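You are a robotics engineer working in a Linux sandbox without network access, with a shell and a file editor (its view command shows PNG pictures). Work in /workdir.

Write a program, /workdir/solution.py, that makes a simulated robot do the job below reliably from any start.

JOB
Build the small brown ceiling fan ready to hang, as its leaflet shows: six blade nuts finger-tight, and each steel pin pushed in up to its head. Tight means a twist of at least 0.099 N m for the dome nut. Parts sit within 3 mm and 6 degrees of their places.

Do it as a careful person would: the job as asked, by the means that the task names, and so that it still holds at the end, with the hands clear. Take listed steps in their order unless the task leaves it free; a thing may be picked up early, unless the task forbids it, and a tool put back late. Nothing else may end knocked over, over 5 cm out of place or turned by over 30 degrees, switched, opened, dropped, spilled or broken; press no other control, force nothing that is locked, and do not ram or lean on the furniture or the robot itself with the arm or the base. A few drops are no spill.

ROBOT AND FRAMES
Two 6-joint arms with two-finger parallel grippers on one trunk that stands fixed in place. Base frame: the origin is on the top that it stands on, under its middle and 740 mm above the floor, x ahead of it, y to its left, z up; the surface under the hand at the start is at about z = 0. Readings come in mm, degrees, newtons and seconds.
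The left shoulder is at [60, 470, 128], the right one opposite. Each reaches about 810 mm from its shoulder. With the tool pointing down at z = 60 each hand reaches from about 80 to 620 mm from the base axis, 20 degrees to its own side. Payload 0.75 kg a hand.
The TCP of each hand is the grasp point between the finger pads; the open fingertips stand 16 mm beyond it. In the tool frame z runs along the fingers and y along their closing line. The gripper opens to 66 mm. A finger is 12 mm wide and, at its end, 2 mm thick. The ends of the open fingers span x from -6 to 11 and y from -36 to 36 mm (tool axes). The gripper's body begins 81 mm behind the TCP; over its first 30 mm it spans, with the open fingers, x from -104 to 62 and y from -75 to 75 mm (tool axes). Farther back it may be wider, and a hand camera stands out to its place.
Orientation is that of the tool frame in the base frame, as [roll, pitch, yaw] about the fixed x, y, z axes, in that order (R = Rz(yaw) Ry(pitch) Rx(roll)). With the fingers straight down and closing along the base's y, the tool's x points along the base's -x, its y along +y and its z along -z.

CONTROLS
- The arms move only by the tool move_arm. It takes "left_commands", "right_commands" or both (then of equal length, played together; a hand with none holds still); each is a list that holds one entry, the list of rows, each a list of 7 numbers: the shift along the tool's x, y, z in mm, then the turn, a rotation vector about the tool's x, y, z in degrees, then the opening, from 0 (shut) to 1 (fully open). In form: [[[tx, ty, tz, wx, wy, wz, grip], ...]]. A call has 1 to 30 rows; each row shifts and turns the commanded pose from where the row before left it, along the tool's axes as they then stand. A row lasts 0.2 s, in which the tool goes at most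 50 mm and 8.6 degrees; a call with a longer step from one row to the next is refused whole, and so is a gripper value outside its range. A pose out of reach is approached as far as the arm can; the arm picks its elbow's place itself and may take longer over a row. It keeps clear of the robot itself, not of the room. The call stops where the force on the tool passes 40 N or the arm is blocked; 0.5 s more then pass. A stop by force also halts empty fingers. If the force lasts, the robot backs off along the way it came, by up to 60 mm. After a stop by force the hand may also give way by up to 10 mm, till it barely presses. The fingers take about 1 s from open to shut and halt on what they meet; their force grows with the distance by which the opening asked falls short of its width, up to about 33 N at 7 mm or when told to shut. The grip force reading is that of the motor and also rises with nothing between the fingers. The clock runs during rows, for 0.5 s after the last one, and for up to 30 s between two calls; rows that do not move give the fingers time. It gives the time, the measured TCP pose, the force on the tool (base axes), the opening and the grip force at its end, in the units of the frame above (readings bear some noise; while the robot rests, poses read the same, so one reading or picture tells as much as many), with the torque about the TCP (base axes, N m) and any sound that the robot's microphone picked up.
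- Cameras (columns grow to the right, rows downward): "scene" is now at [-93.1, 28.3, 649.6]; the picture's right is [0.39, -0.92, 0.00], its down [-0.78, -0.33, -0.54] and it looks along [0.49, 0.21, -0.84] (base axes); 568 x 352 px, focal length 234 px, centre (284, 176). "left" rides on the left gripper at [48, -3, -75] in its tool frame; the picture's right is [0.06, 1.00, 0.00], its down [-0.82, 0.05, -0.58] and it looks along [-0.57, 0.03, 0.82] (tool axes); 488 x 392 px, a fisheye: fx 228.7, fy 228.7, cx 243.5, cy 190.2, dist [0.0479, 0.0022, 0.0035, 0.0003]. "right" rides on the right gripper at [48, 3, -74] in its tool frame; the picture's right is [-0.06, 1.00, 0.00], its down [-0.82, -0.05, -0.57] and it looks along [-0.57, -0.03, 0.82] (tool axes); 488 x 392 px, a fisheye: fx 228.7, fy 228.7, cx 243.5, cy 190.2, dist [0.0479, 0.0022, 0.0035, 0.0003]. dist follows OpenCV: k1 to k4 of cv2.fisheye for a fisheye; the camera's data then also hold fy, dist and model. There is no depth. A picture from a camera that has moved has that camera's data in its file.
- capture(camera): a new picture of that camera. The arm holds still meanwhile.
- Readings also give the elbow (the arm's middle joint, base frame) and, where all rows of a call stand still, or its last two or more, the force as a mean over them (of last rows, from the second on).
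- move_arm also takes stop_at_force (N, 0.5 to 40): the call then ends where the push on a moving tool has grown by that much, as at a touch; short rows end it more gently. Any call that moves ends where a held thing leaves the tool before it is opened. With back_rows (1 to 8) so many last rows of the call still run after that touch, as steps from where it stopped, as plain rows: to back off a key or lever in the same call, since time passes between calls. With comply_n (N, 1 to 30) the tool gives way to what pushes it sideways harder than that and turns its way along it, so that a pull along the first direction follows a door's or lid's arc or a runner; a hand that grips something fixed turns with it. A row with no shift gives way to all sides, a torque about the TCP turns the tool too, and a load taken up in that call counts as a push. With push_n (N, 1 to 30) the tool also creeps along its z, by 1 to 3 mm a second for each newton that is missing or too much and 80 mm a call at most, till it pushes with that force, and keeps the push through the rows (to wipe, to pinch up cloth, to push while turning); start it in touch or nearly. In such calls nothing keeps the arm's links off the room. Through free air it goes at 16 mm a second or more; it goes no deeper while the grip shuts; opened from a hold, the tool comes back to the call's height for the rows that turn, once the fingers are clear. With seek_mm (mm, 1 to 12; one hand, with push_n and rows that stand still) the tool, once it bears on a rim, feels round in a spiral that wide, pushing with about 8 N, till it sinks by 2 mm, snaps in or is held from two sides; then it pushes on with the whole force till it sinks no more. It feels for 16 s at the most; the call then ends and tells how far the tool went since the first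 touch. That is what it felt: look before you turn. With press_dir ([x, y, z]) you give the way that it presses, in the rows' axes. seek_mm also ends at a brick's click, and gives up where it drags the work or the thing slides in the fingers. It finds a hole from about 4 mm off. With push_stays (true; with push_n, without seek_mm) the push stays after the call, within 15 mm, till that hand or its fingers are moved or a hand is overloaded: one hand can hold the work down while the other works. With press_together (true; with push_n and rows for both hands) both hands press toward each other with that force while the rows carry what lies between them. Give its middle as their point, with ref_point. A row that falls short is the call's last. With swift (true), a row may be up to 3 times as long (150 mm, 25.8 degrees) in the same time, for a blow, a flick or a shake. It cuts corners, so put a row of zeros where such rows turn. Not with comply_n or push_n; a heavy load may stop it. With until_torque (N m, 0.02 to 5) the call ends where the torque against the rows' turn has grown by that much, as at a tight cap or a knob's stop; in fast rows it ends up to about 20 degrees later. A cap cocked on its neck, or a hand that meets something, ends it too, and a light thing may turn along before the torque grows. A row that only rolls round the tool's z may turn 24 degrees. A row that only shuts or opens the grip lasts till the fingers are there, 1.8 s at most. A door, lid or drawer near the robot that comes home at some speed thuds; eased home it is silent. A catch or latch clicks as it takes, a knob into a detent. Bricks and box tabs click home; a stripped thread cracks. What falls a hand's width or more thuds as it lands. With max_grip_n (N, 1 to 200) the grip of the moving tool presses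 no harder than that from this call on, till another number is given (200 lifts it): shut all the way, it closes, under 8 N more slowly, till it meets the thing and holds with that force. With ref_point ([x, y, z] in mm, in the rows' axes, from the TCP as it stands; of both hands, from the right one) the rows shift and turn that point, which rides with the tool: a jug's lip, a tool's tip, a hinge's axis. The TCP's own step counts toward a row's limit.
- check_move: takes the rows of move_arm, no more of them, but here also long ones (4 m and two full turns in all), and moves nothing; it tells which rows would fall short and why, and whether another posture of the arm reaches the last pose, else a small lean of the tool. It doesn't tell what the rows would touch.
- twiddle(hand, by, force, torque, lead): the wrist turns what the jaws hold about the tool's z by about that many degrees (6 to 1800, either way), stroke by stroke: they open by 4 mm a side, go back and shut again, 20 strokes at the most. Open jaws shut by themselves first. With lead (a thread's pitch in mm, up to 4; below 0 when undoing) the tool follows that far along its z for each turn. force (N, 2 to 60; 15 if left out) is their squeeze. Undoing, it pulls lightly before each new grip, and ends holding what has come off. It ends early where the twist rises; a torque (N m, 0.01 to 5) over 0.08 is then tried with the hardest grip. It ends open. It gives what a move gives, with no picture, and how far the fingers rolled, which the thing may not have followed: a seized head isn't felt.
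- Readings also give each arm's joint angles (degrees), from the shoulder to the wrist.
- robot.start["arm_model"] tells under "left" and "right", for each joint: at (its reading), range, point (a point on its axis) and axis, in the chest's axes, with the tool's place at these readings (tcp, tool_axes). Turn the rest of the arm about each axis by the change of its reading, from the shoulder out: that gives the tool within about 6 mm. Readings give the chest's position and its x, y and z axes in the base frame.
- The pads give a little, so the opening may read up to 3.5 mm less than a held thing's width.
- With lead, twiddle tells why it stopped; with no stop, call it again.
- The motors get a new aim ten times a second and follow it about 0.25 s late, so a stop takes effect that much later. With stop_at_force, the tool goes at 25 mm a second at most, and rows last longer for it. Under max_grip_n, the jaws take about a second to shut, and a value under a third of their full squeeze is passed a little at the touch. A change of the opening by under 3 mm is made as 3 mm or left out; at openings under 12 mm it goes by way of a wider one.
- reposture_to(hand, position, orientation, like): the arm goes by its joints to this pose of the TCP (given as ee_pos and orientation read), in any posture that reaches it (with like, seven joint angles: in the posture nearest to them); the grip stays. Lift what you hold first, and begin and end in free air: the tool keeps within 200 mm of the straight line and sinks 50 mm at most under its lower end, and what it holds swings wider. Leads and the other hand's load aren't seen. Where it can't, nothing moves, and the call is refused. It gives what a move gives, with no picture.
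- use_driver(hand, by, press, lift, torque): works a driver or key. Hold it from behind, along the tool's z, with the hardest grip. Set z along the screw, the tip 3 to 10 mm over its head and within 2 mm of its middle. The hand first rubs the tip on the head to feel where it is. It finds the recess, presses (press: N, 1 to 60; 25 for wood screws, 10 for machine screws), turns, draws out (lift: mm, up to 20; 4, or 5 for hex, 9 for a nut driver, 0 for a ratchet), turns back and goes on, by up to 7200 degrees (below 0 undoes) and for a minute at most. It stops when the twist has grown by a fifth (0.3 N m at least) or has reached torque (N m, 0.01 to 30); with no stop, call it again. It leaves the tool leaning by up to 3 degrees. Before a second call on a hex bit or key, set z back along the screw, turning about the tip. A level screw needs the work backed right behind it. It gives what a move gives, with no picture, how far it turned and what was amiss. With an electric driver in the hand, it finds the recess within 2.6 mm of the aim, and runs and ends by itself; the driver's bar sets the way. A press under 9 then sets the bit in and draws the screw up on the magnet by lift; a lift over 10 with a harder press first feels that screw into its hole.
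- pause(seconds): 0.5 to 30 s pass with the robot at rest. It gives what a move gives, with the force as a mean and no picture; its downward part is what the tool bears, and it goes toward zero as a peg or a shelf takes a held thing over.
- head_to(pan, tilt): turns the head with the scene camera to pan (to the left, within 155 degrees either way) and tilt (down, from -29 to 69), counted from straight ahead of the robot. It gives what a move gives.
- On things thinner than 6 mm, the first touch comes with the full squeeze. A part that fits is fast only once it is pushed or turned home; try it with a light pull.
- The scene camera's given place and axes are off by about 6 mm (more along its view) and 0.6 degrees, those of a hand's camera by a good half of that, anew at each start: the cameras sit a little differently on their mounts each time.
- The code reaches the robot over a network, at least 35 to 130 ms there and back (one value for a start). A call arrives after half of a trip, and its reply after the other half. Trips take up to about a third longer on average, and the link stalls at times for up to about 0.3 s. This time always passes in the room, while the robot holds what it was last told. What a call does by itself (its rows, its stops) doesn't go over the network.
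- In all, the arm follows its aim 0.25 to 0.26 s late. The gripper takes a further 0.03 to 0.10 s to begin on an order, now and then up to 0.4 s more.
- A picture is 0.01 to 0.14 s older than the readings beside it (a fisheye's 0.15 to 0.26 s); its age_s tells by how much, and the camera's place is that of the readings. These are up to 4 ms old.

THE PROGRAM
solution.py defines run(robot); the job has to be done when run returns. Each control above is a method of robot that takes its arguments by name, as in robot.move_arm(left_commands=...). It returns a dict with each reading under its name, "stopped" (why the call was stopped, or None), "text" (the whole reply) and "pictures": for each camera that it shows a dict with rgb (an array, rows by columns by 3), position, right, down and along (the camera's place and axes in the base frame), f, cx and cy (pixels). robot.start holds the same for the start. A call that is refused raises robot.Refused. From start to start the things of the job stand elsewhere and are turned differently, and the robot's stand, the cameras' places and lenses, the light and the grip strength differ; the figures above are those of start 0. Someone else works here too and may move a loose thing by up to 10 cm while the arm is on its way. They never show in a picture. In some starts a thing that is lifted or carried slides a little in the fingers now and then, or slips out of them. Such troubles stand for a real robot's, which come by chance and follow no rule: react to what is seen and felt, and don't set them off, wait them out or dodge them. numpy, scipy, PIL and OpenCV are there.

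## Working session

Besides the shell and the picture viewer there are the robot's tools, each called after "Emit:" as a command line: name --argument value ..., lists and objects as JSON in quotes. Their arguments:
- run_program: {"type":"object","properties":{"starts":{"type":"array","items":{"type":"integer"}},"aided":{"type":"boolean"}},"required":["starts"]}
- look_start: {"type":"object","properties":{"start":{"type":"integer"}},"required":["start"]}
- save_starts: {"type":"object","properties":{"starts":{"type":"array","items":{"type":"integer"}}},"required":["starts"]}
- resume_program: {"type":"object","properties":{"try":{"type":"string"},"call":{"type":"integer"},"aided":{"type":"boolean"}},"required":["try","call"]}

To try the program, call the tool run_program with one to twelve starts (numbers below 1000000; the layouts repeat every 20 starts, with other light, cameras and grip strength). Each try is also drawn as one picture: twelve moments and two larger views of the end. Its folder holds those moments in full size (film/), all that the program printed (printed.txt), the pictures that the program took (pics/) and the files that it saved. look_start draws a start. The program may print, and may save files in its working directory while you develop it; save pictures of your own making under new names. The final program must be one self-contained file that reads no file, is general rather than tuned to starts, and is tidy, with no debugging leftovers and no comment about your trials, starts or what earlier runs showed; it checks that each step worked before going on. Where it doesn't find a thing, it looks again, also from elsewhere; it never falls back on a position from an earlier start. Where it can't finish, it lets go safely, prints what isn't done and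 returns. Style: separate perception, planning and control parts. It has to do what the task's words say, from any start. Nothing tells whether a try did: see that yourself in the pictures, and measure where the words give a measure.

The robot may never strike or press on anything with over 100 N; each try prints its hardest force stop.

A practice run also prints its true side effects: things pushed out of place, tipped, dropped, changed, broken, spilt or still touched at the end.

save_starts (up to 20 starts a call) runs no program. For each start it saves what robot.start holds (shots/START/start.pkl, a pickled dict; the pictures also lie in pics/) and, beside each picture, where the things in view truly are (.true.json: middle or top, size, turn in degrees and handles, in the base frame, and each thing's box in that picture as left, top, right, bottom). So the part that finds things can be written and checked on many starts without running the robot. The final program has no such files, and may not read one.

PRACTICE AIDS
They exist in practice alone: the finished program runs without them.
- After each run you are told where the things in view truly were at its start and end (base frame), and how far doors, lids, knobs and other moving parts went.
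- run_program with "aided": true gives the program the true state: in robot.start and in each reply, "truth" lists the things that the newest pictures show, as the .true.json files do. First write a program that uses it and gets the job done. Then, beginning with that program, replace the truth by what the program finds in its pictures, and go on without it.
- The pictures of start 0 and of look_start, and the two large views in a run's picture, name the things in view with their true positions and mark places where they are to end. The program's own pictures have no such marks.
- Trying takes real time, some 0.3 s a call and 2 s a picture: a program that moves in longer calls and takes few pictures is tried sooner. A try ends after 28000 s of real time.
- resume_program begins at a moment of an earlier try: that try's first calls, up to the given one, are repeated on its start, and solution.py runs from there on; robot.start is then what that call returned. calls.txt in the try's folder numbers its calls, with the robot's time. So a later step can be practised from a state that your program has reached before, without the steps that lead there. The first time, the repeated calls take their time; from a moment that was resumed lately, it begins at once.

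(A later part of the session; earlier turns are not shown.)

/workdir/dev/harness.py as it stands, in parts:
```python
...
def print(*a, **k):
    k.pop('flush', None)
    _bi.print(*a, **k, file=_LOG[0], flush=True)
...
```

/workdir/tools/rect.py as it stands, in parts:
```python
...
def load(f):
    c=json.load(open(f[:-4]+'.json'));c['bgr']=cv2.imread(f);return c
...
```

Emit:
run_program --starts '[38,39,42,43,40,41,44,45]' --aided true

```text
start 38: the program ran to its end; ended at 796 s after 519 calls; force stops 0; side effects: none; picture: runs/031_start38/film.png
truly, at the start (base frame, mm): short fan blade middle [385.0, -2.0, 8.0], turned -2.0 degrees; short fan blade middle [361.0, -114.0, 8.0], turned -3.0 degrees; short fan blade middle [411.0, -256.0, 8.0], turned -8.0 degrees; down rod middle [385.0, 490.0, 105.0], turned -90.0 degrees; steel pin middle [440.0, 410.0, 15.0], turned -177.0 degrees; bell canopy middle [216.0, 316.0, 33.0], turned -58.0 degrees; trim ring middle [348.0, 346.0, 6.0], turned -90.0 degrees; cup canopy middle [267.0, 450.0, 27.0], turned -68.0 degrees; shackle middle [375.0, 427.0, 31.0], turned -98.0 degrees; steel pin middle [480.0, 410.0, 15.0], turned -3.0 degrees; rubber reel middle [430.0, 335.0, 23.0], turned 0.0 degrees; steel pin middle [520.0, 410.0, 15.0], turned -177.0 degrees; dome nut middle [458.0, 235.0, 8.0], turned -66.0 degrees; dome nut middle [408.0, 225.0, 8.0], turned -109.0 degrees; dome nut middle [436.0, 151.0, 8.0], turned -70.0 degrees; dome nut middle [448.0, 84.0, 8.0], turned -81.0 degrees
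truly, at the end (base frame, mm): short fan blade middle [385.0, -2.0, 8.0], turned -2.0 degrees; short fan blade middle [361.0, -114.0, 8.0], turned -3.0 degrees; short fan blade middle [411.0, -256.0, 8.0], turned -8.0 degrees; down rod middle [335.0, 150.0, 205.0], turned -98.0 degrees; bell canopy middle [335.0, 150.0, 131.0], turned -121.0 degrees; trim ring middle [335.0, 150.0, 170.0], turned -123.0 degrees; cup canopy middle [335.0, 149.0, 203.0], turned -160.0 degrees; shackle middle [335.0, 150.0, 303.0], turned -103.0 degrees; steel pin middle [335.0, 150.0, 285.0], turned 169.0 degrees; rubber reel middle [335.0, 149.0, 321.0], turned 167.0 degrees; steel pin middle [335.0, 150.0, 320.0], turned 166.0 degrees; dome nut middle [458.0, 235.0, 8.0], turned -66.0 degrees; dome nut middle [436.0, 151.0, 8.0], turned -70.0 degrees; dome nut middle [448.0, 84.0, 8.0], turned -81.0 degrees; dome nut middle [465.0, 184.0, 8.0], turned -73.0 degrees; dome nut middle [470.0, 133.0, 8.0], turned -114.0 degrees

start 39: the program ran to its end; ended at 665 s after 431 calls; force stops 0; side effects: none; picture: runs/031_start39/film.png
truly, at the start (base frame, mm): short fan blade middle [329.0, -5.0, 8.0], turned -4.0 degrees; short fan blade middle [345.0, -116.0, 8.0], turned 1.0 degrees; short fan blade middle [414.0, -262.0, 8.0], turned -14.0 degrees; down rod middle [385.0, 490.0, 105.0], turned -90.0 degrees; steel pin middle [440.0, 410.0, 15.0], turned -177.0 degrees; bell canopy middle [199.0, 315.0, 33.0], turned -87.0 degrees; trim ring middle [317.0, 312.0, 6.0], turned -109.0 degrees; cup canopy middle [227.0, 457.0, 27.0], turned -61.0 degrees; shackle middle [357.0, 431.0, 31.0], turned -93.0 degrees; steel pin middle [480.0, 410.0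, 15.0], turned -3.0 degrees; rubber reel middle [430.0, 335.0, 23.0], turned 0.0 degrees; steel pin middle [520.0, 410.0, 15.0], turned -177.0 degrees; dome nut middle [459.0, 211.0, 8.0], turned -85.0 degrees; dome nut middle [405.0, 370.0, 8.0], turned -62.0 degrees; dome nut middle [460.0, 290.0, 8.0], turned -93.0 degrees; dome nut middle [434.0, 68.0, 8.0], turned -62.0 degrees
truly, at the end (base frame, mm): short fan blade middle [329.0, -5.0, 8.0], turned -4.0 degrees; short fan blade middle [345.0, -116.0, 8.0], turned 1.0 degrees; short fan blade middle [414.0, -262.0, 8.0], turned -14.0 degrees; down rod middle [335.0, 150.0, 205.0], turned -96.0 degrees; bell canopy middle [335.0, 150.0, 131.0], turned -29.0 degrees; trim ring middle [335.0, 150.0, 170.0], turned -99.0 degrees; cup canopy middle [335.0, 150.0, 203.0], turned -43.0 degrees; shackle middle [335.0, 150.0, 303.0], turned 78.0 degrees; steel pin middle [335.0, 151.0, 285.0], turned -9.0 degrees; rubber reel middle [335.0, 149.0, 321.0], turned -12.0 degrees; steel pin middle [335.0, 150.0, 320.0], turned 170.0 degrees; dome nut middle [459.0, 211.0, 8.0], turned -85.0 degrees; dome nut middle [460.0, 290.0, 8.0], turned -93.0 degrees; dome nut middle [434.0, 68.0, 8.0], turned -62.0 degrees; dome nut middle [441.0, 172.0, 8.0], turned -63.0 degrees; dome nut middle [489.0, 90.0, 8.0], turned -114.0 degrees

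start 42: the program ran to its end; ended at 568 s after 393 calls; force stops 0; side effects: sf pin is still touched; picture: runs/031_start42/film.png
truly, at the start (base frame, mm): short fan blade middle [315.0, -2.0, 8.0], turned 4.0 degrees; short fan blade middle [362.0, -120.0, 8.0], turned 2.0 degrees; short fan blade middle [323.0, -239.0, 8.0], turned 2.0 degrees; down rod middle [385.0, 490.0, 105.0], turned -90.0 degrees; steel pin middle [440.0, 410.0, 15.0], turned -177.0 degrees; bell canopy middle [165.0, 229.0, 33.0], turned -103.0 degrees; trim ring middle [318.0, 296.0, 6.0], turned -63.0 degrees; cup canopy middle [231.0, 444.0, 27.0], turned -58.0 degrees; shackle middle [392.0, 382.0, 31.0], turned -94.0 degrees; steel pin middle [480.0, 410.0, 15.0], turned -3.0 degrees; rubber reel middle [430.0, 335.0, 23.0], turned 0.0 degrees; steel pin middle [520.0, 410.0, 15.0], turned -177.0 degrees; dome nut middle [389.0, 240.0, 8.0], turned -114.0 degrees; dome nut middle [479.0, 292.0, 8.0], turned -71.0 degrees; dome nut middle [490.0, 226.0, 8.0], turned -114.0 degrees; dome nut middle [436.0, 219.0, 8.0], turned -107.0 degrees
truly, at the end (base frame, mm): short fan blade middle [315.0, -2.0, 8.0], turned 4.0 degrees; short fan blade middle [362.0, -120.0, 8.0], turned 2.0 degrees; short fan blade middle [323.0, -239.0, 8.0], turned 2.0 degrees; down rod middle [336.0, 149.0, 205.0], turned -170.0 degrees; steel pin middle [340.0, 198.0, 122.0], turned -7.0 degrees; bell canopy middle [165.0, 229.0, 33.0], turned -103.0 degrees; trim ring middle [318.0, 296.0, 6.0], turned -63.0 degrees; cup canopy middle [231.0, 444.0, 27.0], turned -58.0 degrees; shackle middle [392.0, 382.0, 31.0], turned -94.0 degrees; steel pin middle [480.0,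 410.0, 15.0], turned -3.0 degrees; rubber reel middle [430.0, 335.0, 23.0], turned 0.0 degrees; steel pin middle [520.0, 410.0, 15.0], turned -177.0 degrees; dome nut middle [389.0, 240.0, 8.0], turned -114.0 degrees; dome nut middle [479.0, 292.0, 8.0], turned -71.0 degrees; dome nut middle [490.0, 226.0, 8.0], turned -114.0 degrees; dome nut middle [436.0, 219.0, 8.0], turned -107.0 degrees
solution.py", line 3043, in experiment
    for joint in HANGER_JOINTS: job.persist(job.mount, joint, tries=5)
                                ~~~~~~~~~~~^^^^^^^^^^^^^^^^^^^^^^^^^^^
  File "solution.py", line 2318, in persist
    raise Trouble(str(trouble))
<run_path>.Trouble: the pin does not go in

start 43: the program ran to its end; ended at 818 s after 503 calls; force stops 0; side effects: none; picture: runs/031_start43/film.png
truly, at the start (base frame, mm): short fan blade middle [389.0, -6.0, 8.0], turned 4.0 degrees; short fan blade middle [370.0, -112.0, 8.0], turned 0.0 degrees; short fan blade middle [259.0, -248.0, 8.0], turned -19.0 degrees; down rod middle [385.0, 490.0, 105.0], turned -90.0 degrees; steel pin middle [440.0, 410.0, 15.0], turned -177.0 degrees; bell canopy middle [183.0, 267.0, 33.0], turned -96.0 degrees; trim ring middle [378.0, 256.0, 6.0], turned -91.0 degrees; cup canopy middle [297.0, 397.0, 27.0], turned -100.0 degrees; shackle middle [384.0, 418.0, 31.0], turned -75.0 degrees; steel pin middle [480.0, 410.0, 15.0], turned -3.0 degrees; rubber reel middle [430.0, 335.0, 23.0], turned 0.0 degrees; steel pin middle [520.0, 410.0, 15.0], turned -177.0 degrees; dome nut middle [388.0, 365.0, 8.0], turned -109.0 degrees; dome nut middle [499.0, 325.0, 8.0], turned -104.0 degrees; dome nut middle [501.0, 261.0, 8.0], turned -100.0 degrees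; dome nut middle [451.0, 140.0, 8.0], turned -123.0 degrees
truly, at the end (base frame, mm): short fan blade middle [389.0, -6.0, 8.0], turned 4.0 degrees; short fan blade middle [370.0, -112.0, 8.0], turned 0.0 degrees; short fan blade middle [259.0, -248.0, 8.0], turned -19.0 degrees; down rod middle [335.0, 150.0, 205.0], turned -98.0 degrees; bell canopy middle [336.0, 150.0, 131.0], turned -28.0 degrees; trim ring middle [335.0, 150.0, 170.0], turned -68.0 degrees; cup canopy middle [335.0, 150.0, 203.0], turned -92.0 degrees; shackle middle [335.0, 150.0, 303.0], turned -100.0 degrees; steel pin middle [336.0, 151.0, 285.0], turned 172.0 degrees; rubber reel middle [335.0, 150.0, 321.0], turned 170.0 degrees; steel pin middle [336.0, 151.0, 320.0], turned 170.0 degrees; dome nut middle [388.0, 365.0, 8.0], turned -109.0 degrees; dome nut middle [499.0, 325.0, 8.0], turned -104.0 degrees; dome nut middle [501.0, 261.0, 8.0], turned -100.0 degrees; dome nut middle [451.0, 140.0, 8.0], turned -123.0 degrees; dome nut middle [446.0, 193.0, 8.0], turned -78.0 degrees

start 40: the program ran to its end; ended at 500 s after 283 calls; force stops 0; side effects: none; picture: runs/031_start40/film.png
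truly, at the start (base frame, mm): short fan blade middle [310.0, -4.0, 8.0], turned -1.0 degrees; short fan blade middle [344.0, -115.0, 8.0], turned 2.0 degrees; short fan blade middle [482.0, -231.0, 8.0], turned -1.0 degrees; down rod middle [385.0, 490.0, 105.0], turned -90.0 degrees; steel pin middle [440.0, 410.0, 15.0], turned -177.0 degrees; bell canopy middle [220.0, 323.0, 33.0], turned -90.0 degrees; trim ring middle [355.0, 342.0, 6.0], turned -76.0 degrees; cup canopy middle [261.0, 456.0, 27.0], turned -79.0 degrees; shackle middle [380.0, 401.0, 31.0], turned -59.0 degrees; steel pin middle [480.0, 410.0, 15.0], turned -3.0 degrees; rubber reel middle [430.0, 335.0, 23.0], turned 0.0 degrees; steel pin middle [520.0, 410.0, 15.0], turned -177.0 degrees; dome nut middle [393.0, 209.0, 8.0], turned -83.0 degrees; dome nut middle [468.0, 296.0, 8.0], turned -92.0 degrees; dome nut middle [497.0, 230.0, 8.0], turned -88.0 degrees; dome nut middle [474.0, 196.0, 8.0], turned -126.0 degrees
truly, at the end (base frame, mm): short fan blade middle [310.0, -4.0, 8.0], turned -1.0 degrees; short fan blade middle [344.0, -115.0, 8.0], turned 2.0 degrees; short fan blade middle [482.0, -231.0, 8.0], turned -1.0 degrees; down rod middle [385.0, 490.0, 105.0], turned -90.0 degrees; bell canopy middle [220.0, 323.0, 33.0], turned -90.0 degrees; trim ring middle [355.0, 342.0, 6.0], turned -76.0 degrees; cup canopy middle [261.0, 456.0, 27.0], turned -79.0 degrees; shackle middle [380.0, 401.0, 31.0], turned -59.0 degrees; rubber reel middle [430.0, 335.0, 23.0], turned 0.0 degrees; steel pin middle [520.0, 410.0, 15.0], turned -177.0 degrees; dome nut middle [388.0, 102.0, 93.0], turned 73.0 degrees; dome nut middle [266.0, 173.0, 93.0], turned -53.0 degrees; dome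 nut middle [350.0, 80.0, 93.0], turned 9.0 degrees; dome nut middle [266.0, 128.0, 93.0], turned -178.0 degrees; dome nut middle [388.0, 199.0, 93.0], turned 142.0 degrees; dome nut middle [350.0, 221.0, 93.0], turned -160.0 degrees

start 41: the program ran to its end; ended at 540 s after 313 calls; force stops 0; side effects: none; picture: runs/031_start41/film.png
truly, at the start (base frame, mm): short fan blade middle [360.0, -13.0, 8.0], turned 1.0 degrees; short fan blade middle [338.0, -114.0, 8.0], turned 1.0 degrees; short fan blade middle [296.0, -265.0, 8.0], turned 18.0 degrees; down rod middle [385.0, 490.0, 105.0], turned -90.0 degrees; steel pin middle [440.0, 410.0, 15.0], turned -177.0 degrees; bell canopy middle [238.0, 309.0, 33.0], turned -82.0 degrees; trim ring middle [333.0, 309.0, 6.0], turned -95.0 degrees; cup canopy middle [255.0, 439.0, 27.0], turned -62.0 degrees; shackle middle [395.0, 433.0, 31.0], turned -86.0 degrees; steel pin middle [480.0, 410.0, 15.0], turned -3.0 degrees; rubber reel middle [430.0, 335.0, 23.0], turned 0.0 degrees; steel pin middle [520.0, 410.0, 15.0], turned -177.0 degrees; dome nut middle [460.0, 275.0, 8.0], turned -62.0 degrees; dome nut middle [435.0, 166.0, 8.0], turned -117.0 degrees; dome nut middle [477.0, 240.0, 8.0], turned -77.0 degrees; dome nut middle [405.0, 93.0, 8.0], turned -53.0 degrees
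truly, at the end (base frame, mm): short fan blade middle [360.0, -13.0, 8.0], turned 1.0 degrees; short fan blade middle [338.0, -114.0, 8.0], turned 1.0 degrees; short fan blade middle [296.0, -265.0, 8.0], turned 18.0 degrees; down rod middle [385.0, 490.0, 105.0], turned -90.0 degrees; steel pin middle [440.0, 410.0, 15.0], turned -177.0 degrees; bell canopy middle [238.0, 309.0, 33.0], turned -82.0 degrees; trim ring middle [333.0, 309.0, 6.0], turned -95.0 degrees; cup canopy middle [255.0, 439.0, 27.0], turned -62.0 degrees; shackle middle [395.0, 433.0, 31.0], turned -86.0 degrees; steel pin middle [480.0, 410.0, 15.0], turned -3.0 degrees; rubber reel middle [430.0, 335.0, 23.0], turned 0.0 degrees; steel pin middle [520.0, 410.0, 15.0], turned -177.0 degrees; dome nut middle [267.0, 172.0, 93.0], turned 6.0 degrees; dome nut middle [388.0, 101.0, 93.0], turned -47.0 degrees; dome nut middle [350.0, 220.0, 93.0], turned -159.0 degrees; dome nut middle [266.0, 128.0, 93.0], turned 2.0 degrees

start 44: the program ran to its end; ended at 639 s after 356 calls; force stops 0; side effects: none; picture: runs/031_start44/film.png
truly, at the start (base frame, mm): short fan blade middle [370.0, -5.0, 8.0], turned 0.0 degrees; short fan blade middle [380.0, -105.0, 8.0], turned -2.0 degrees; short fan blade middle [297.0, -243.0, 8.0], turned 7.0 degrees; down rod middle [385.0, 490.0, 105.0], turned -90.0 degrees; steel pin middle [440.0, 410.0, 15.0], turned -177.0 degrees; bell canopy middle [152.0, 213.0, 33.0], turned -69.0 degrees; trim ring middle [380.0, 264.0, 6.0], turned -88.0 degrees; cup canopy middle [229.0, 367.0, 27.0], turned -123.0 degrees; shackle middle [360.0, 401.0, 31.0], turned -91.0 degrees; steel pin middle [480.0, 410.0, 15.0], turned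 -3.0 degrees; rubber reel middle [430.0, 335.0, 23.0], turned 0.0 degrees; steel pin middle [520.0, 410.0, 15.0], turned -177.0 degrees; dome nut middle [500.0, 329.0, 8.0], turned -73.0 degrees; dome nut middle [450.0, 242.0, 8.0], turned -91.0 degrees; dome nut middle [443.0, 201.0, 8.0], turned -92.0 degrees; dome nut middle [408.0, 66.0, 8.0], turned -77.0 degrees
truly, at the end (base frame, mm): short fan blade middle [370.0, -5.0, 8.0], turned 0.0 degrees; short fan blade middle [380.0, -105.0, 8.0], turned -2.0 degrees; short fan blade middle [297.0, -243.0, 8.0], turned 7.0 degrees; down rod middle [385.0, 490.0, 105.0], turned -90.0 degrees; steel pin middle [440.0, 410.0, 15.0], turned -177.0 degrees; bell canopy middle [152.0, 213.0, 33.0], turned -69.0 degrees; trim ring middle [380.0, 264.0, 6.0], turned -88.0 degrees; cup canopy middle [229.0, 367.0, 27.0], turned -123.0 degrees; shackle middle [360.0, 401.0, 31.0], turned -91.0 degrees; steel pin middle [480.0, 410.0, 15.0], turned -3.0 degrees; rubber reel middle [430.0, 335.0, 23.0], turned 0.0 degrees; steel pin middle [520.0, 410.0, 15.0], turned -177.0 degrees; dome nut middle [266.0, 172.0, 93.0], turned -54.0 degrees; dome nut middle [266.0, 128.0, 93.0], turned -119.0 degrees; dome nut middle [388.0, 198.0, 93.0], turned -100.0 degrees; dome nut middle [350.0, 220.0, 93.0], turned -100.0 degrees

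start 45: the program ran to its end; ended at 530 s after 313 calls; force stops 0; side effects: none; picture: runs/031_start45/film.png
truly, at the start (base frame, mm): short fan blade middle [371.0, -7.0, 8.0], turned 1.0 degrees; short fan blade middle [363.0, -109.0, 8.0], turned 2.0 degrees; short fan blade middle [465.0, -213.0, 8.0], turned 1.0 degrees; down rod middle [385.0, 490.0, 105.0], turned -90.0 degrees; steel pin middle [440.0, 410.0, 15.0], turned -177.0 degrees; bell canopy middle [282.0, 322.0, 33.0], turned -109.0 degrees; trim ring middle [377.0, 342.0, 6.0], turned -85.0 degrees; cup canopy middle [276.0, 450.0, 27.0], turned -96.0 degrees; shackle middle [375.0, 399.0, 31.0], turned -109.0 degrees; steel pin middle [480.0, 410.0, 15.0], turned -3.0 degrees; rubber reel middle [430.0, 335.0, 23.0], turned 0.0 degrees; steel pin middle [520.0, 410.0, 15.0], turned -177.0 degrees; dome nut middle [459.0, 277.0, 8.0], turned -62.0 degrees; dome nut middle [449.0, 142.0, 8.0], turned -63.0 degrees; dome nut middle [497.0, 252.0, 8.0], turned -62.0 degrees; dome nut middle [500.0, 159.0, 8.0], turned -129.0 degrees
truly, at the end (base frame, mm): short fan blade middle [371.0, -7.0, 8.0], turned 1.0 degrees; short fan blade middle [363.0, -109.0, 8.0], turned 2.0 degrees; short fan blade middle [465.0, -213.0, 8.0], turned 1.0 degrees; down rod middle [385.0, 490.0, 105.0], turned -90.0 degrees; bell canopy middle [282.0, 322.0, 33.0], turned -109.0 degrees; trim ring middle [377.0, 342.0, 6.0], turned -85.0 degrees; cup canopy middle [276.0, 450.0, 27.0], turned -96.0 degrees; shackle middle [375.0, 399.0, 31.0], turned -109.0 degrees; rubber reel middle [430.0, 335.0, 23.0], turned 0.0 degrees; dome nut middle [260.0, 150.0, 94.0], turned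 48.0 degrees; dome nut middle [271.0, 193.0, 94.0], turned -7.0 degrees; dome nut middle [364.0, 220.0, 94.0], turned -38.0 degrees; dome nut middle [372.0, 95.0, 93.0], turned 180.0 degrees; dome nut middle [396.0, 189.0, 94.0], turned -99.0 degrees; red lead middle [295.0, -522.0, 3.0]; black lead middle [295.0, -400.0, 3.0]
```

```bash
cd /workdir; for s in 38 39 42 43 40 41 44 45; do echo "--- $s"; grep -E "^==|^trouble|^> (search|park)|^maxrss" runs/031_start$s/log.txt | cut -c1-110; done
```

```text
--- 38
== surveyed  call 41  t 70  cpu 20  wall {'reposture_to': 1, 'move_arm': 42, 'capture': 35}
== done rod#9  call 76  t 140  cpu 22  wall {'reposture_to': 1, 'move_arm': 82, 'capture': 47}
== done pin#10  call 121  t 209  cpu 24  wall {'reposture_to': 1, 'move_arm': 133, 'capture': 58}
== done bell canopy#11  call 149  t 259  cpu 27  wall {'reposture_to': 1, 'move_arm': 175, 'capture': 69}
== done trim ring#12  call 175  t 301  cpu 29  wall {'reposture_to': 1, 'move_arm': 209, 'capture': 79}
== done cup canopy#13  call 201  t 344  cpu 32  wall {'reposture_to': 1, 'move_arm': 248, 'capture': 89}
== done shackle#14  call 229  t 388  cpu 33  wall {'reposture_to': 1, 'move_arm': 284, 'capture': 98}
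== done pin#15  call 288  t 476  cpu 36  wall {'reposture_to': 1, 'move_arm': 376, 'capture': 110}
== done reel#16  call 320  t 531  cpu 38  wall {'reposture_to': 1, 'move_arm': 448, 'capture': 123}
trouble: the pin does not go in
== done pin#17  call 501  t 760  cpu 46  wall {'reposture_to': 1, 'move_arm': 845, 'capture': 195}
== done pin#15  call 514  t 783  cpu 46  wall {'reposture_to': 1, 'move_arm': 887, 'capture': 196}
maxrss 291 calls 519 t 796.2 cpu 47 {'reposture_to': 1, 'move_arm': 897, 'capture': 197}
--- 39
== surveyed  call 42  t 66  cpu 21  wall {'reposture_to': 1, 'move_arm': 41, 'capture': 32}
== done rod#9  call 79  t 137  cpu 23  wall {'reposture_to': 1, 'move_arm': 83, 'capture': 43}
== done pin#10  call 121  t 197  cpu 25  wall {'reposture_to': 1, 'move_arm': 128, 'capture': 53}
== done bell canopy#11  call 149  t 241  cpu 28  wall {'reposture_to': 1, 'move_arm': 167, 'capture': 62}
== done trim ring#12  call 173  t 278  cpu 31  wall {'reposture_to': 1, 'move_arm': 198, 'capture': 72}
== done cup canopy#13  call 199  t 317  cpu 33  wall {'reposture_to': 1, 'move_arm': 234, 'capture': 81}
== done shackle#14  call 228  t 362  cpu 35  wall {'reposture_to': 1, 'move_arm': 274, 'capture': 90}
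== done pin#15  call 274  t 428  cpu 37  wall {'reposture_to': 1, 'move_arm': 338, 'capture': 100}
== done reel#16  call 317  t 489  cpu 39  wall {'reposture_to': 1, 'move_arm': 418, 'capture': 117}
== done pin#17  call 377  t 572  cpu 42  wall {'reposture_to': 1, 'move_arm': 565, 'capture': 136}
== done pin#15  call 410  t 620  cpu 43  wall {'reposture_to': 1, 'move_arm': 654, 'capture': 139}
== done pin#17  call 426  t 654  cpu 44  wall {'reposture_to': 1, 'move_arm': 712, 'capture': 143}
maxrss 296 calls 431 t 664.9 cpu 44 {'reposture_to': 1, 'move_arm': 724, 'capture': 145}
--- 42
> search pin  @42
== surveyed  call 67  t 156  cpu 33  wall {'reposture_to': 1, 'move_arm': 82, 'capture': 46}
== done rod#9  call 101  t 208  cpu 35  wall {'reposture_to': 1, 'move_arm': 117, 'capture': 59}
trouble: the pin does not go in
trouble: the pin has slid in the fingers
trouble: the pin does not go in
trouble: the pin has slid in the fingers
trouble: the pin does not go in
maxrss 300 calls 393 t 567.6 cpu 50 {'reposture_to': 1, 'move_arm': 482, 'capture': 169}
--- 43
> search cup canopy  @49
== surveyed  call 72  t 158  cpu 28  wall {'reposture_to': 1, 'move_arm': 86, 'capture': 47}
== done rod#9  call 105  t 210  cpu 30  wall {'reposture_to': 1, 'move_arm': 122, 'capture': 59}
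== done pin#10  call 152  t 280  cpu 31  wall {'reposture_to': 1, 'move_arm': 176, 'capture': 69}
== done bell canopy#11  call 180  t 328  cpu 34  wall {'reposture_to': 1, 'move_arm': 218, 'capture': 79}
== done trim ring#12  call 235  t 408  cpu 37  wall {'reposture_to': 1, 'move_arm': 287, 'capture': 91}
== done cup canopy#13  call 258  t 445  cpu 40  wall {'reposture_to': 1, 'move_arm': 325, 'capture': 99}
== done shackle#14  call 299  t 507  cpu 42  wall {'reposture_to': 1, 'move_arm': 392, 'capture': 112}
== done pin#15  call 361  t 595  cpu 44  wall {'reposture_to': 1, 'move_arm': 523, 'capture': 135}
== done reel#16  call 413  t 673  cpu 47  wall {'reposture_to': 1, 'move_arm': 642, 'capture': 153}
== done pin#17  call 466  t 756  cpu 50  wall {'reposture_to': 1, 'move_arm': 779, 'capture': 167}
== done pin#15  call 497  t 804  cpu 51  wall {'reposture_to': 1, 'move_arm': 856, 'capture': 169}
maxrss 299 calls 503 t 817.9 cpu 51 {'reposture_to': 1, 'move_arm': 868, 'capture': 171}
--- 40
== surveyed  call 42  t 68  cpu 24  wall {'reposture_to': 1, 'move_arm': 41, 'capture': 34}
== started  call 67  t 125  cpu 26  wall {'reposture_to': 1, 'move_arm': 74, 'capture': 42}
== started  call 98  t 178  cpu 27  wall {'reposture_to': 1, 'move_arm': 113, 'capture': 50}
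== started  call 128  t 221  cpu 29  wall {'reposture_to': 1, 'move_arm': 148, 'capture': 58}
> park nut(398,208,7)  @128
== started  call 170  t 294  cpu 42  wall {'reposture_to': 1, 'move_arm': 197, 'capture': 71}
> park nut(413,90,7)  @170
== started  call 237  t 414  cpu 54  wall {'reposture_to': 2, 'move_arm': 280, 'capture': 92}
> park nut(514,48,7)  @237
== started  call 282  t 496  cpu 64  wall {'reposture_to': 2, 'move_arm': 348, 'capture': 106}
maxrss 359 calls 283 t 500.2 cpu 64 {'reposture_to': 2, 'move_arm': 352, 'capture': 106}
--- 41
== surveyed  call 41  t 66  cpu 20  wall {'reposture_to': 1, 'move_arm': 40, 'capture': 34}
== started  call 69  t 122  cpu 22  wall {'reposture_to': 1, 'move_arm': 76, 'capture': 41}
== started  call 100  t 165  cpu 24  wall {'reposture_to': 1, 'move_arm': 106, 'capture': 49}
== started  call 131  t 219  cpu 26  wall {'reposture_to': 1, 'move_arm': 147, 'capture': 56}
> park nut(417,192,7)  @131
== started  call 178  t 310  cpu 43  wall {'reposture_to': 1, 'move_arm': 213, 'capture': 69}
> park nut(405,85,7)  @178
== started  call 245  t 426  cpu 55  wall {'reposture_to': 2, 'move_arm': 294, 'capture': 88}
> park nut(436,158,7)  @245
trouble: the nut has slid in the fingers
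== started  call 312  t 535  cpu 70  wall {'reposture_to': 2, 'move_arm': 392, 'capture': 106}
maxrss 285 calls 313 t 539.9 cpu 70 {'reposture_to': 2, 'move_arm': 397, 'capture': 106}
--- 44
== surveyed  call 44  t 70  cpu 21  wall {'reposture_to': 1, 'move_arm': 44, 'capture': 36}
trouble: the nut is not where it was
> search nut [449.08 254.75   7.5 ]  @48
== started  call 94  t 183  cpu 26  wall {'reposture_to': 1, 'move_arm': 110, 'capture': 52}
== started  call 123  t 235  cpu 28  wall {'reposture_to': 1, 'move_arm': 149, 'capture': 60}
== started  call 157  t 292  cpu 30  wall {'reposture_to': 1, 'move_arm': 193, 'capture': 68}
== started  call 188  t 335  cpu 32  wall {'reposture_to': 1, 'move_arm': 228, 'capture': 76}
> park nut(443,212,7)  @188
trouble: the nut is not where it was
> search nut [480.92 108.08   7.01]  @222
== started  call 265  t 482  cpu 45  wall {'reposture_to': 1, 'move_arm': 329, 'capture': 96}
> park nut(409,78,7)  @265
trouble: the nut has slid in the fingers
== started  call 355  t 634  cpu 58  wall {'reposture_to': 2, 'move_arm': 496, 'capture': 132}
maxrss 292 calls 356 t 638.5 cpu 58 {'reposture_to': 2, 'move_arm': 501, 'capture': 132}
--- 45
== surveyed  call 42  t 70  cpu 22  wall {'reposture_to': 1, 'move_arm': 42, 'capture': 34}
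== started  call 69  t 128  cpu 23  wall {'reposture_to': 1, 'move_arm': 77, 'capture': 41}
== started  call 106  t 184  cpu 25  wall {'reposture_to': 1, 'move_arm': 119, 'capture': 49}
== started  call 137  t 229  cpu 27  wall {'reposture_to': 1, 'move_arm': 154, 'capture': 57}
== started  call 165  t 280  cpu 29  wall {'reposture_to': 1, 'move_arm': 190, 'capture': 65}
> park nut(431,105,7)  @165
trouble: the nut has slid in the fingers
== started  call 260  t 435  cpu 42  wall {'reposture_to': 1, 'move_arm': 312, 'capture': 86}
> park nut(450,148,7)  @260
== started  call 312  t 526  cpu 51  wall {'reposture_to': 1, 'move_arm': 392, 'capture': 99}
maxrss 284 calls 313 t 530.3 cpu 52 {'reposture_to': 1, 'move_arm': 396, 'capture': 99}
```

```bash
cd /workdir && for s in 40 41 44 45; do echo "--- $s"; grep -E "hold \[|^> set_nut|^< advance|^< turn_in|^< sight|truth dome.*(9[0-9]|8[0-9])\.[0-9]*\]" runs/031_start$s/log.txt | grep -v truth | cut -c1-130; done
```

```text
--- 40
     hold [ 0.17  0.3  -1.63  0.39  0.2  -0.29]
> set_nut nut#1   @56
< advance 8.38
< turn_in [ 0.1  -0.03  7.78]
< sight_nut  6.29
     hold [ 0.61  0.09 -2.14 -0.11 -0.12  0.58]
> set_nut nut#2   @86
< advance 9.13
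< turn_in [0.15 0.08 8.  ]
< sight_nut  7.14
     hold [ 0.48  0.02 -1.89  0.15 -0.91  0.17]
> set_nut nut#4   @115
< advance 8.87
< turn_in [ 0.17 -0.16  7.5 ]
< sight_nut  7.11
     hold [-0.23 -0.08  1.42 -0.04  0.17 -0.52]
< advance -0.46
     hold [ 0.03  0.18 -1.23  0.59 -0.94 -0.14]
> set_nut nut#5   @159
< advance 8.67
< turn_in [ 0.23 -0.07  7.54]
< sight_nut  7.44
     hold [0.42 0.08 2.15 0.15 1.6  0.59]
< advance 1.80
     hold [-0.66  0.19 -1.06  0.32 -0.28  0.01]
> set_nut nut#7   @224
< advance 7.56
< turn_in [ 0.59 -0.08  7.55]
< sight_nut  7.43
     hold [ 1.21  0.19 -0.61 -0.47 -0.1   1.82]
< advance -1.06
     hold [-0.81 -0.22 -1.73 -0.49 -0.14 -0.13]
> set_nut nut#8   @269
< advance 8.21
< turn_in [ 0.36 -0.06  7.69]
< sight_nut  7.05
--- 41
     hold [-0.47  0.03 -1.44  0.12  0.52  0.12]
> set_nut nut#1   @56
< advance 7.59
< turn_in [ 0.04 -0.22  8.08]
< sight_nut  7.41
     hold [ 0.75 -0.07 -2.85 -0.53 -1.18  0.56]
> set_nut nut#2   @87
< advance 10.31
< turn_in [ 0.03 -0.12  8.34]
< sight_nut  7.27
     hold [-0.26 -0.07 -2.35  0.13 -0.89 -0.1 ]
> set_nut nut#4   @116
< advance 8.70
< turn_in [ 0.17 -0.18  8.18]
< sight_nut  7.80
     hold [-1.29  0.05  0.79 -0.57 -0.93  0.57]
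< advance -1.72
     hold [-0.41  0.06 -1.87  0.13  0.21 -0.47]
> set_nut nut#5   @165
< advance 8.34
< turn_in [ 0.13 -0.02  7.93]
< sight_nut  7.19
     hold [ 0.74  0.11  0.59 -0.41 -2.69  0.5 ]
< advance 0.46
     hold [-0.23  0.08 -2.26 -0.03 -0.53  0.  ]
> set_nut nut#7   @233
< advance 8.09
< turn_in [0.17 0.02 7.58]
< sight_nut  6.71
     hold [-1.98 -0.04  1.93 -0.07 -0.28 -1.44]
< advance -0.30
     hold [ 0.39  0.12 -3.5   0.28 -0.81 -0.27]
< advance 0.68
     hold [-0.64 -0.01 -1.83  0.13  0.51 -1.11]
> set_nut nut#8   @301
< advance 8.04
< turn_in [ 0.61 -0.13  8.39]
< sight_nut  7.75
--- 44
     hold [-0.91  0.64 -0.68  1.14 -1.22 -0.43]
> set_nut nut#1   @82
< advance 8.41
< turn_in [ 0.03 -0.12  8.05]
< sight_nut  6.80
     hold [-0.79  0.23 -2.03 -0.17  0.66 -0.07]
> set_nut nut#2   @112
< advance 8.61
< turn_in [-0.22  0.42  4.79]
< sight_nut  6.90
     hold [-1.11  0.33 -0.06  0.27  0.19 -0.04]
> set_nut nut#4   @144
< advance 6.89
< turn_in [ 0.22 -0.05  7.79]
< sight_nut  8.76
     hold [-1.31  0.31  2.45  0.07 -1.76  0.24]
> set_nut nut#5   @173
< advance 8.66
< turn_in [ 0.16 -0.2   7.71]
< sight_nut  8.07
     hold [-0.16  0.16 -0.03 -0.    0.38 -0.1 ]
< advance -1.35
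     hold [ 0.33  0.24 -2.43  0.02 -1.12 -0.09]
> set_nut nut#7   @254
< advance 8.16
< turn_in [0.03 0.08 8.1 ]
< sight_nut  6.26
     hold [ 0.6  -0.19  6.53 -0.12 -9.46  2.22]
< advance 11.39
     hold [ 0.04 -0.17 -0.86 -1.52 -0.85  1.07]
< advance -1.36
     hold [-0.2   0.44 -0.95  0.36  0.16 -0.1 ]
> set_nut nut#8   @343
< advance 7.57
< turn_in [-0.37 -0.02  5.31]
< sight_nut  5.34
--- 45
     hold [ 0.02  0.14 -1.46 -0.41 -0.01  0.09]
> set_nut nut#1   @57
< advance 8.40
< turn_in [ 0.18 -0.21  7.82]
< sight_nut  7.85
     hold [-0.91  0.63 -1.66  0.64 -1.07  0.08]
> set_nut nut#2   @85
< advance 8.94
< advance 10.25
< advance 8.70
< turn_in [0.3  0.11 8.27]
< sight_nut  7.58
     hold [-0.6   0.35 -1.76  0.18 -0.42  0.19]
> set_nut nut#4   @124
< advance 8.86
< turn_in [ 0.16 -0.07  7.69]
< sight_nut  8.08
     hold [-0.26  0.43 -1.11  0.12  0.15  0.12]
> set_nut nut#5   @153
< advance 8.11
< turn_in [-0.04 -0.37  7.74]
< sight_nut  8.17
     hold [-0.62  0.85  1.75  0.32 -0.04 -0.33]
< advance -1.05
     hold [-0.71  0.6  -1.86  0.5   0.37  0.71]
> set_nut nut#7   @205
< advance 8.24
< advance 8.19
< turn_in [-11.47  12.3    2.34]
< advance 32.98
< advance -0.70
     hold [ 0.19  0.3  -1.55 -0.09 -1.29  0.28]
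> set_nut nut#7   @248
< advance 8.86
< turn_in [ 0.37 -0.41  7.53]
< sight_nut  6.97
     hold [-0.21  0.43  0.12 -0.17 -0.45  0.86]
< advance -0.99
     hold [-0.85  0.3  -0.76 -0.04 -0.1   0.01]
> set_nut nut#8   @295
< advance 8.18
< turn_in [ 0.27 -0.08  7.45]
< sight_nut  7.60
```

```bash
cd /workdir && python - <<'EOF'
import pickle
for s in (38,39,42,43,40,41,44,45):
    L=pickle.load(open(f'runs/031_start{s}/log.pkl','rb'))
    t0=L['start']['truth']; print(s,[ (t['name'],t['centre'],t['yaw']) for t in t0 if 'motor' in t['name']])
    last=[L[k][2]['truth'] for k in L if k!='start' and L[k][2].get('truth')]
    seen={}
    for T in last:
        for t in T:
            if t['centre'][2]>60 or 'motor' in t['name']: seen[(t['name'],round(t['centre'][2]/10))]=(t['centre'],t['yaw'],t['tilt'])
    if s in (38,39,42,43): print('   ',[ (t['name'],t['centre'],t['yaw'],t['tilt']) for t in last[-1] if t['centre'][2]>60 or 'motor' in t['name']])
print(t0[0])
EOF
grep -v "^detect" runs/031_start42/log.txt | sed -n '/== surveyed/,/> insert_pin/p' | cut -c1-170
```

```text
38 []
    [('down rod', [335.0, 150.0, 205.0], -98.0, 0), ('steel pin', [335.0, 150.0, 125.0], -4.0, 90), ('bell canopy', [335.0, 150.0, 131.0], -121.0, 0), ('trim ring', [335.0, 150.0, 170.0], -123.0, 0), ('cup canopy', [335.0, 149.0, 203.0], -160.0, 0), ('shackle', [335.0, 150.0, 303.0], -103.0, 0), ('steel pin', [335.0, 150.0, 285.0], 169.0, 90), ('rubber reel', [335.0, 149.0, 321.0], 167.0, 90), ('steel pin', [335.0, 150.0, 320.0], 166.0, 90)]
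39 []
    [('down rod', [335.0, 150.0, 205.0], -96.0, 0), ('steel pin', [335.0, 150.0, 124.0], -5.0, 90), ('bell canopy', [335.0, 150.0, 131.0], -29.0, 0), ('trim ring', [335.0, 150.0, 170.0], -99.0, 0), ('cup canopy', [335.0, 150.0, 203.0], -43.0, 0), ('shackle', [335.0, 150.0, 303.0], 78.0, 0), ('steel pin', [335.0, 151.0, 285.0], -9.0, 90), ('rubber reel', [335.0, 149.0, 321.0], -12.0, 90), ('steel pin', [335.0, 150.0, 320.0], 170.0, 90)]
42 []
    [('down rod', [336.0, 149.0, 205.0], -170.0, 0), ('steel pin', [340.0, 198.0, 122.0], -7.0, 90)]
43 []
    [('down rod', [335.0, 150.0, 205.0], -98.0, 0), ('steel pin', [335.0, 151.0, 125.0], -4.0, 90), ('bell canopy', [336.0, 150.0, 131.0], -28.0, 0), ('cup canopy', [335.0, 150.0, 203.0], -92.0, 0), ('shackle', [335.0, 150.0, 303.0], -100.0, 0), ('steel pin', [336.0, 151.0, 285.0], 172.0, 90), ('rubber reel', [335.0, 150.0, 321.0], 170.0, 90), ('steel pin', [336.0, 151.0, 320.0], 170.0, 90)]
40 []
41 []
44 []
45 []
{'name': 'short fan blade', 'centre': [371.0, -7.0, 8.0], 'size': [244.0, 80.0, 16.0], 'yaw': 1.0, 'tilt': 0, 'foot_top_z': [0.0, 16.0]}
== surveyed  call 67  t 156  cpu 33  wall {'reposture_to': 1, 'move_arm': 82, 'capture': 46}
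> mount rod#9  @67
> find_holes rod(388,489,105)  @67
> take left rod(388,489,105) lean11/h-89  @73
   #75 see_loose s0.81 n266 c0.92  moved(tool axes) [ 0.94 -0.27 -2.21 -0.03 -0.56 -0.08]
   settle 0 calls -> 0.49
   #81 see_held s0.83 n299 c0.88  moved(tool axes) [ 1.   -0.22 -0.86  0.39 -0.49  0.05]
   @81 held tool [388.61 487.41 231.2 ] width 20.5 gripF 21.4 F [0.6, 0.2, -4.1] Tq [-0.02, -0.12, 0.0] bias [ 0.    0.02 -0.48  0.    0.27 -0.16]
     hold [ 1.24 -0.22 -0.76  0.39 -0.56  0.05]
     truth down rod [385.0, 490.0, 148.0] yaw -90.0 tilt 0
> insert left rod#9 motor(337,148,69)   @81
> align left rod#9 motor(337,148,69)   @81
   #84 see_held s0.87 n296 c0.20  moved(tool axes) [ 0.04 -0.13  0.12  0.09  0.13  0.51]
   #84 see_fan s0.88 n395 c0.53  moved(tool axes) [ 1.31 -0.4  -0.75 -0.09 -0.01 -0.3 ]
   settle 2 calls -> 0.41
> advance left  [0. 0. 1.] 22.00  @88
< advance 21.82
   @89  tool [336.64 145.87 308.6 ] width 20.5 gripF 21.0 F [5.1, -6.0, 1.8] Tq [0.09, 0.07, 0.03] bias [ 0.11 -0.05 -0.52 -0.13  0.15  0.12]
   #90 see_held s0.86 n299 c0.08  moved(tool axes) [ 0.02 -0.01 -0.11 -0.01 -0.12  0.06]
> advance left  [0. 0. 1.] 13.00  @90
< advance 13.03
   @91  tool [337.23 145.2  299.71] width 20.5 gripF 21.1 F [5.6, -5.5, 1.9] Tq [0.08, 0.07, 0.0] bias [ 0.11 -0.05 -0.52 -0.13  0.15  0.12]
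   #92 see_held s0.85 n296 c0.05  moved(tool axes) [ 0.04 -0.02 -0.1   0.01  0.03  0.08]
> advance left  [0. 0. 1.] -2.50  @92
< advance 2.53
   @93  tool [336.32 145.72 289.14] width 20.5 gripF 20.7 F [4.4, -3.9, 5.1] Tq [0.2, 0.19, 0.0] bias [ 0.11 -0.05 -0.52 -0.13  0.15  0.12]
   #94 see_held s0.82 n298 c0.05  moved(tool axes) [ 0.13 -0.02 -0.32  0.13  0.36  0.01]
> inspect rod#9  @97
   #101 see_fan s0.78 n429 c0.64  moved(tool axes) [-1.41  0.93  1.29  0.32 -0.02  0.21]
   #101 see_fan+far s0.78 n429 c0.64  moved(tool axes) [-1.45  0.97  1.32  0.34 -0.    0.2 ]
> measure rod#9    @101
   #101 measure s0.89 n374 c0.64  moved(tool axes) [ 0.06  1.12  0.03  0.82 -0.15  0.9 ]
< measure [-0.12 -0.06  0.09 -0.15 -0.04 -1.22]
< inspect [-0.12 -0.06  0.09 -0.15 -0.04 -1.22]
     truth down rod [335.0, 150.0, 205.0] yaw -91.0 tilt 0
== done rod#9  call 101  t 208  cpu 35  wall {'reposture_to': 1, 'move_arm': 117, 'capture': 59}
> mount pin#10  @101
> take left pin(443,407,14) lean36/h-89  @101
   #104 see_loose s0.78 n100 c0.41  moved(tool axes) [ 0.03 -0.4  -0.68  0.05  0.33  0.05]
   settle 2 calls -> 0.60
   #112 see_held s0.85 n72 c0.63  moved(tool axes) [ 0.29 -0.31 -1.14  0.16  0.08  0.25]
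   @112 held tool [442.23 434.09  71.93] width 11.8 gripF 21.0 F [0.9, 0.3, -3.5] Tq [-0.02, -0.12, 0.13] bias [ 0.    0.1  -0.18  0.03  0.06 -0.1 ]
     hold [-0.9  -0.31 -1.87  0.15  0.39  0.25]
     truth steel pin [439.0, 410.0, 59.0] yaw 176.0 tilt 90
> insert_pin left pin#10 rod(337,147,205)   @112
```

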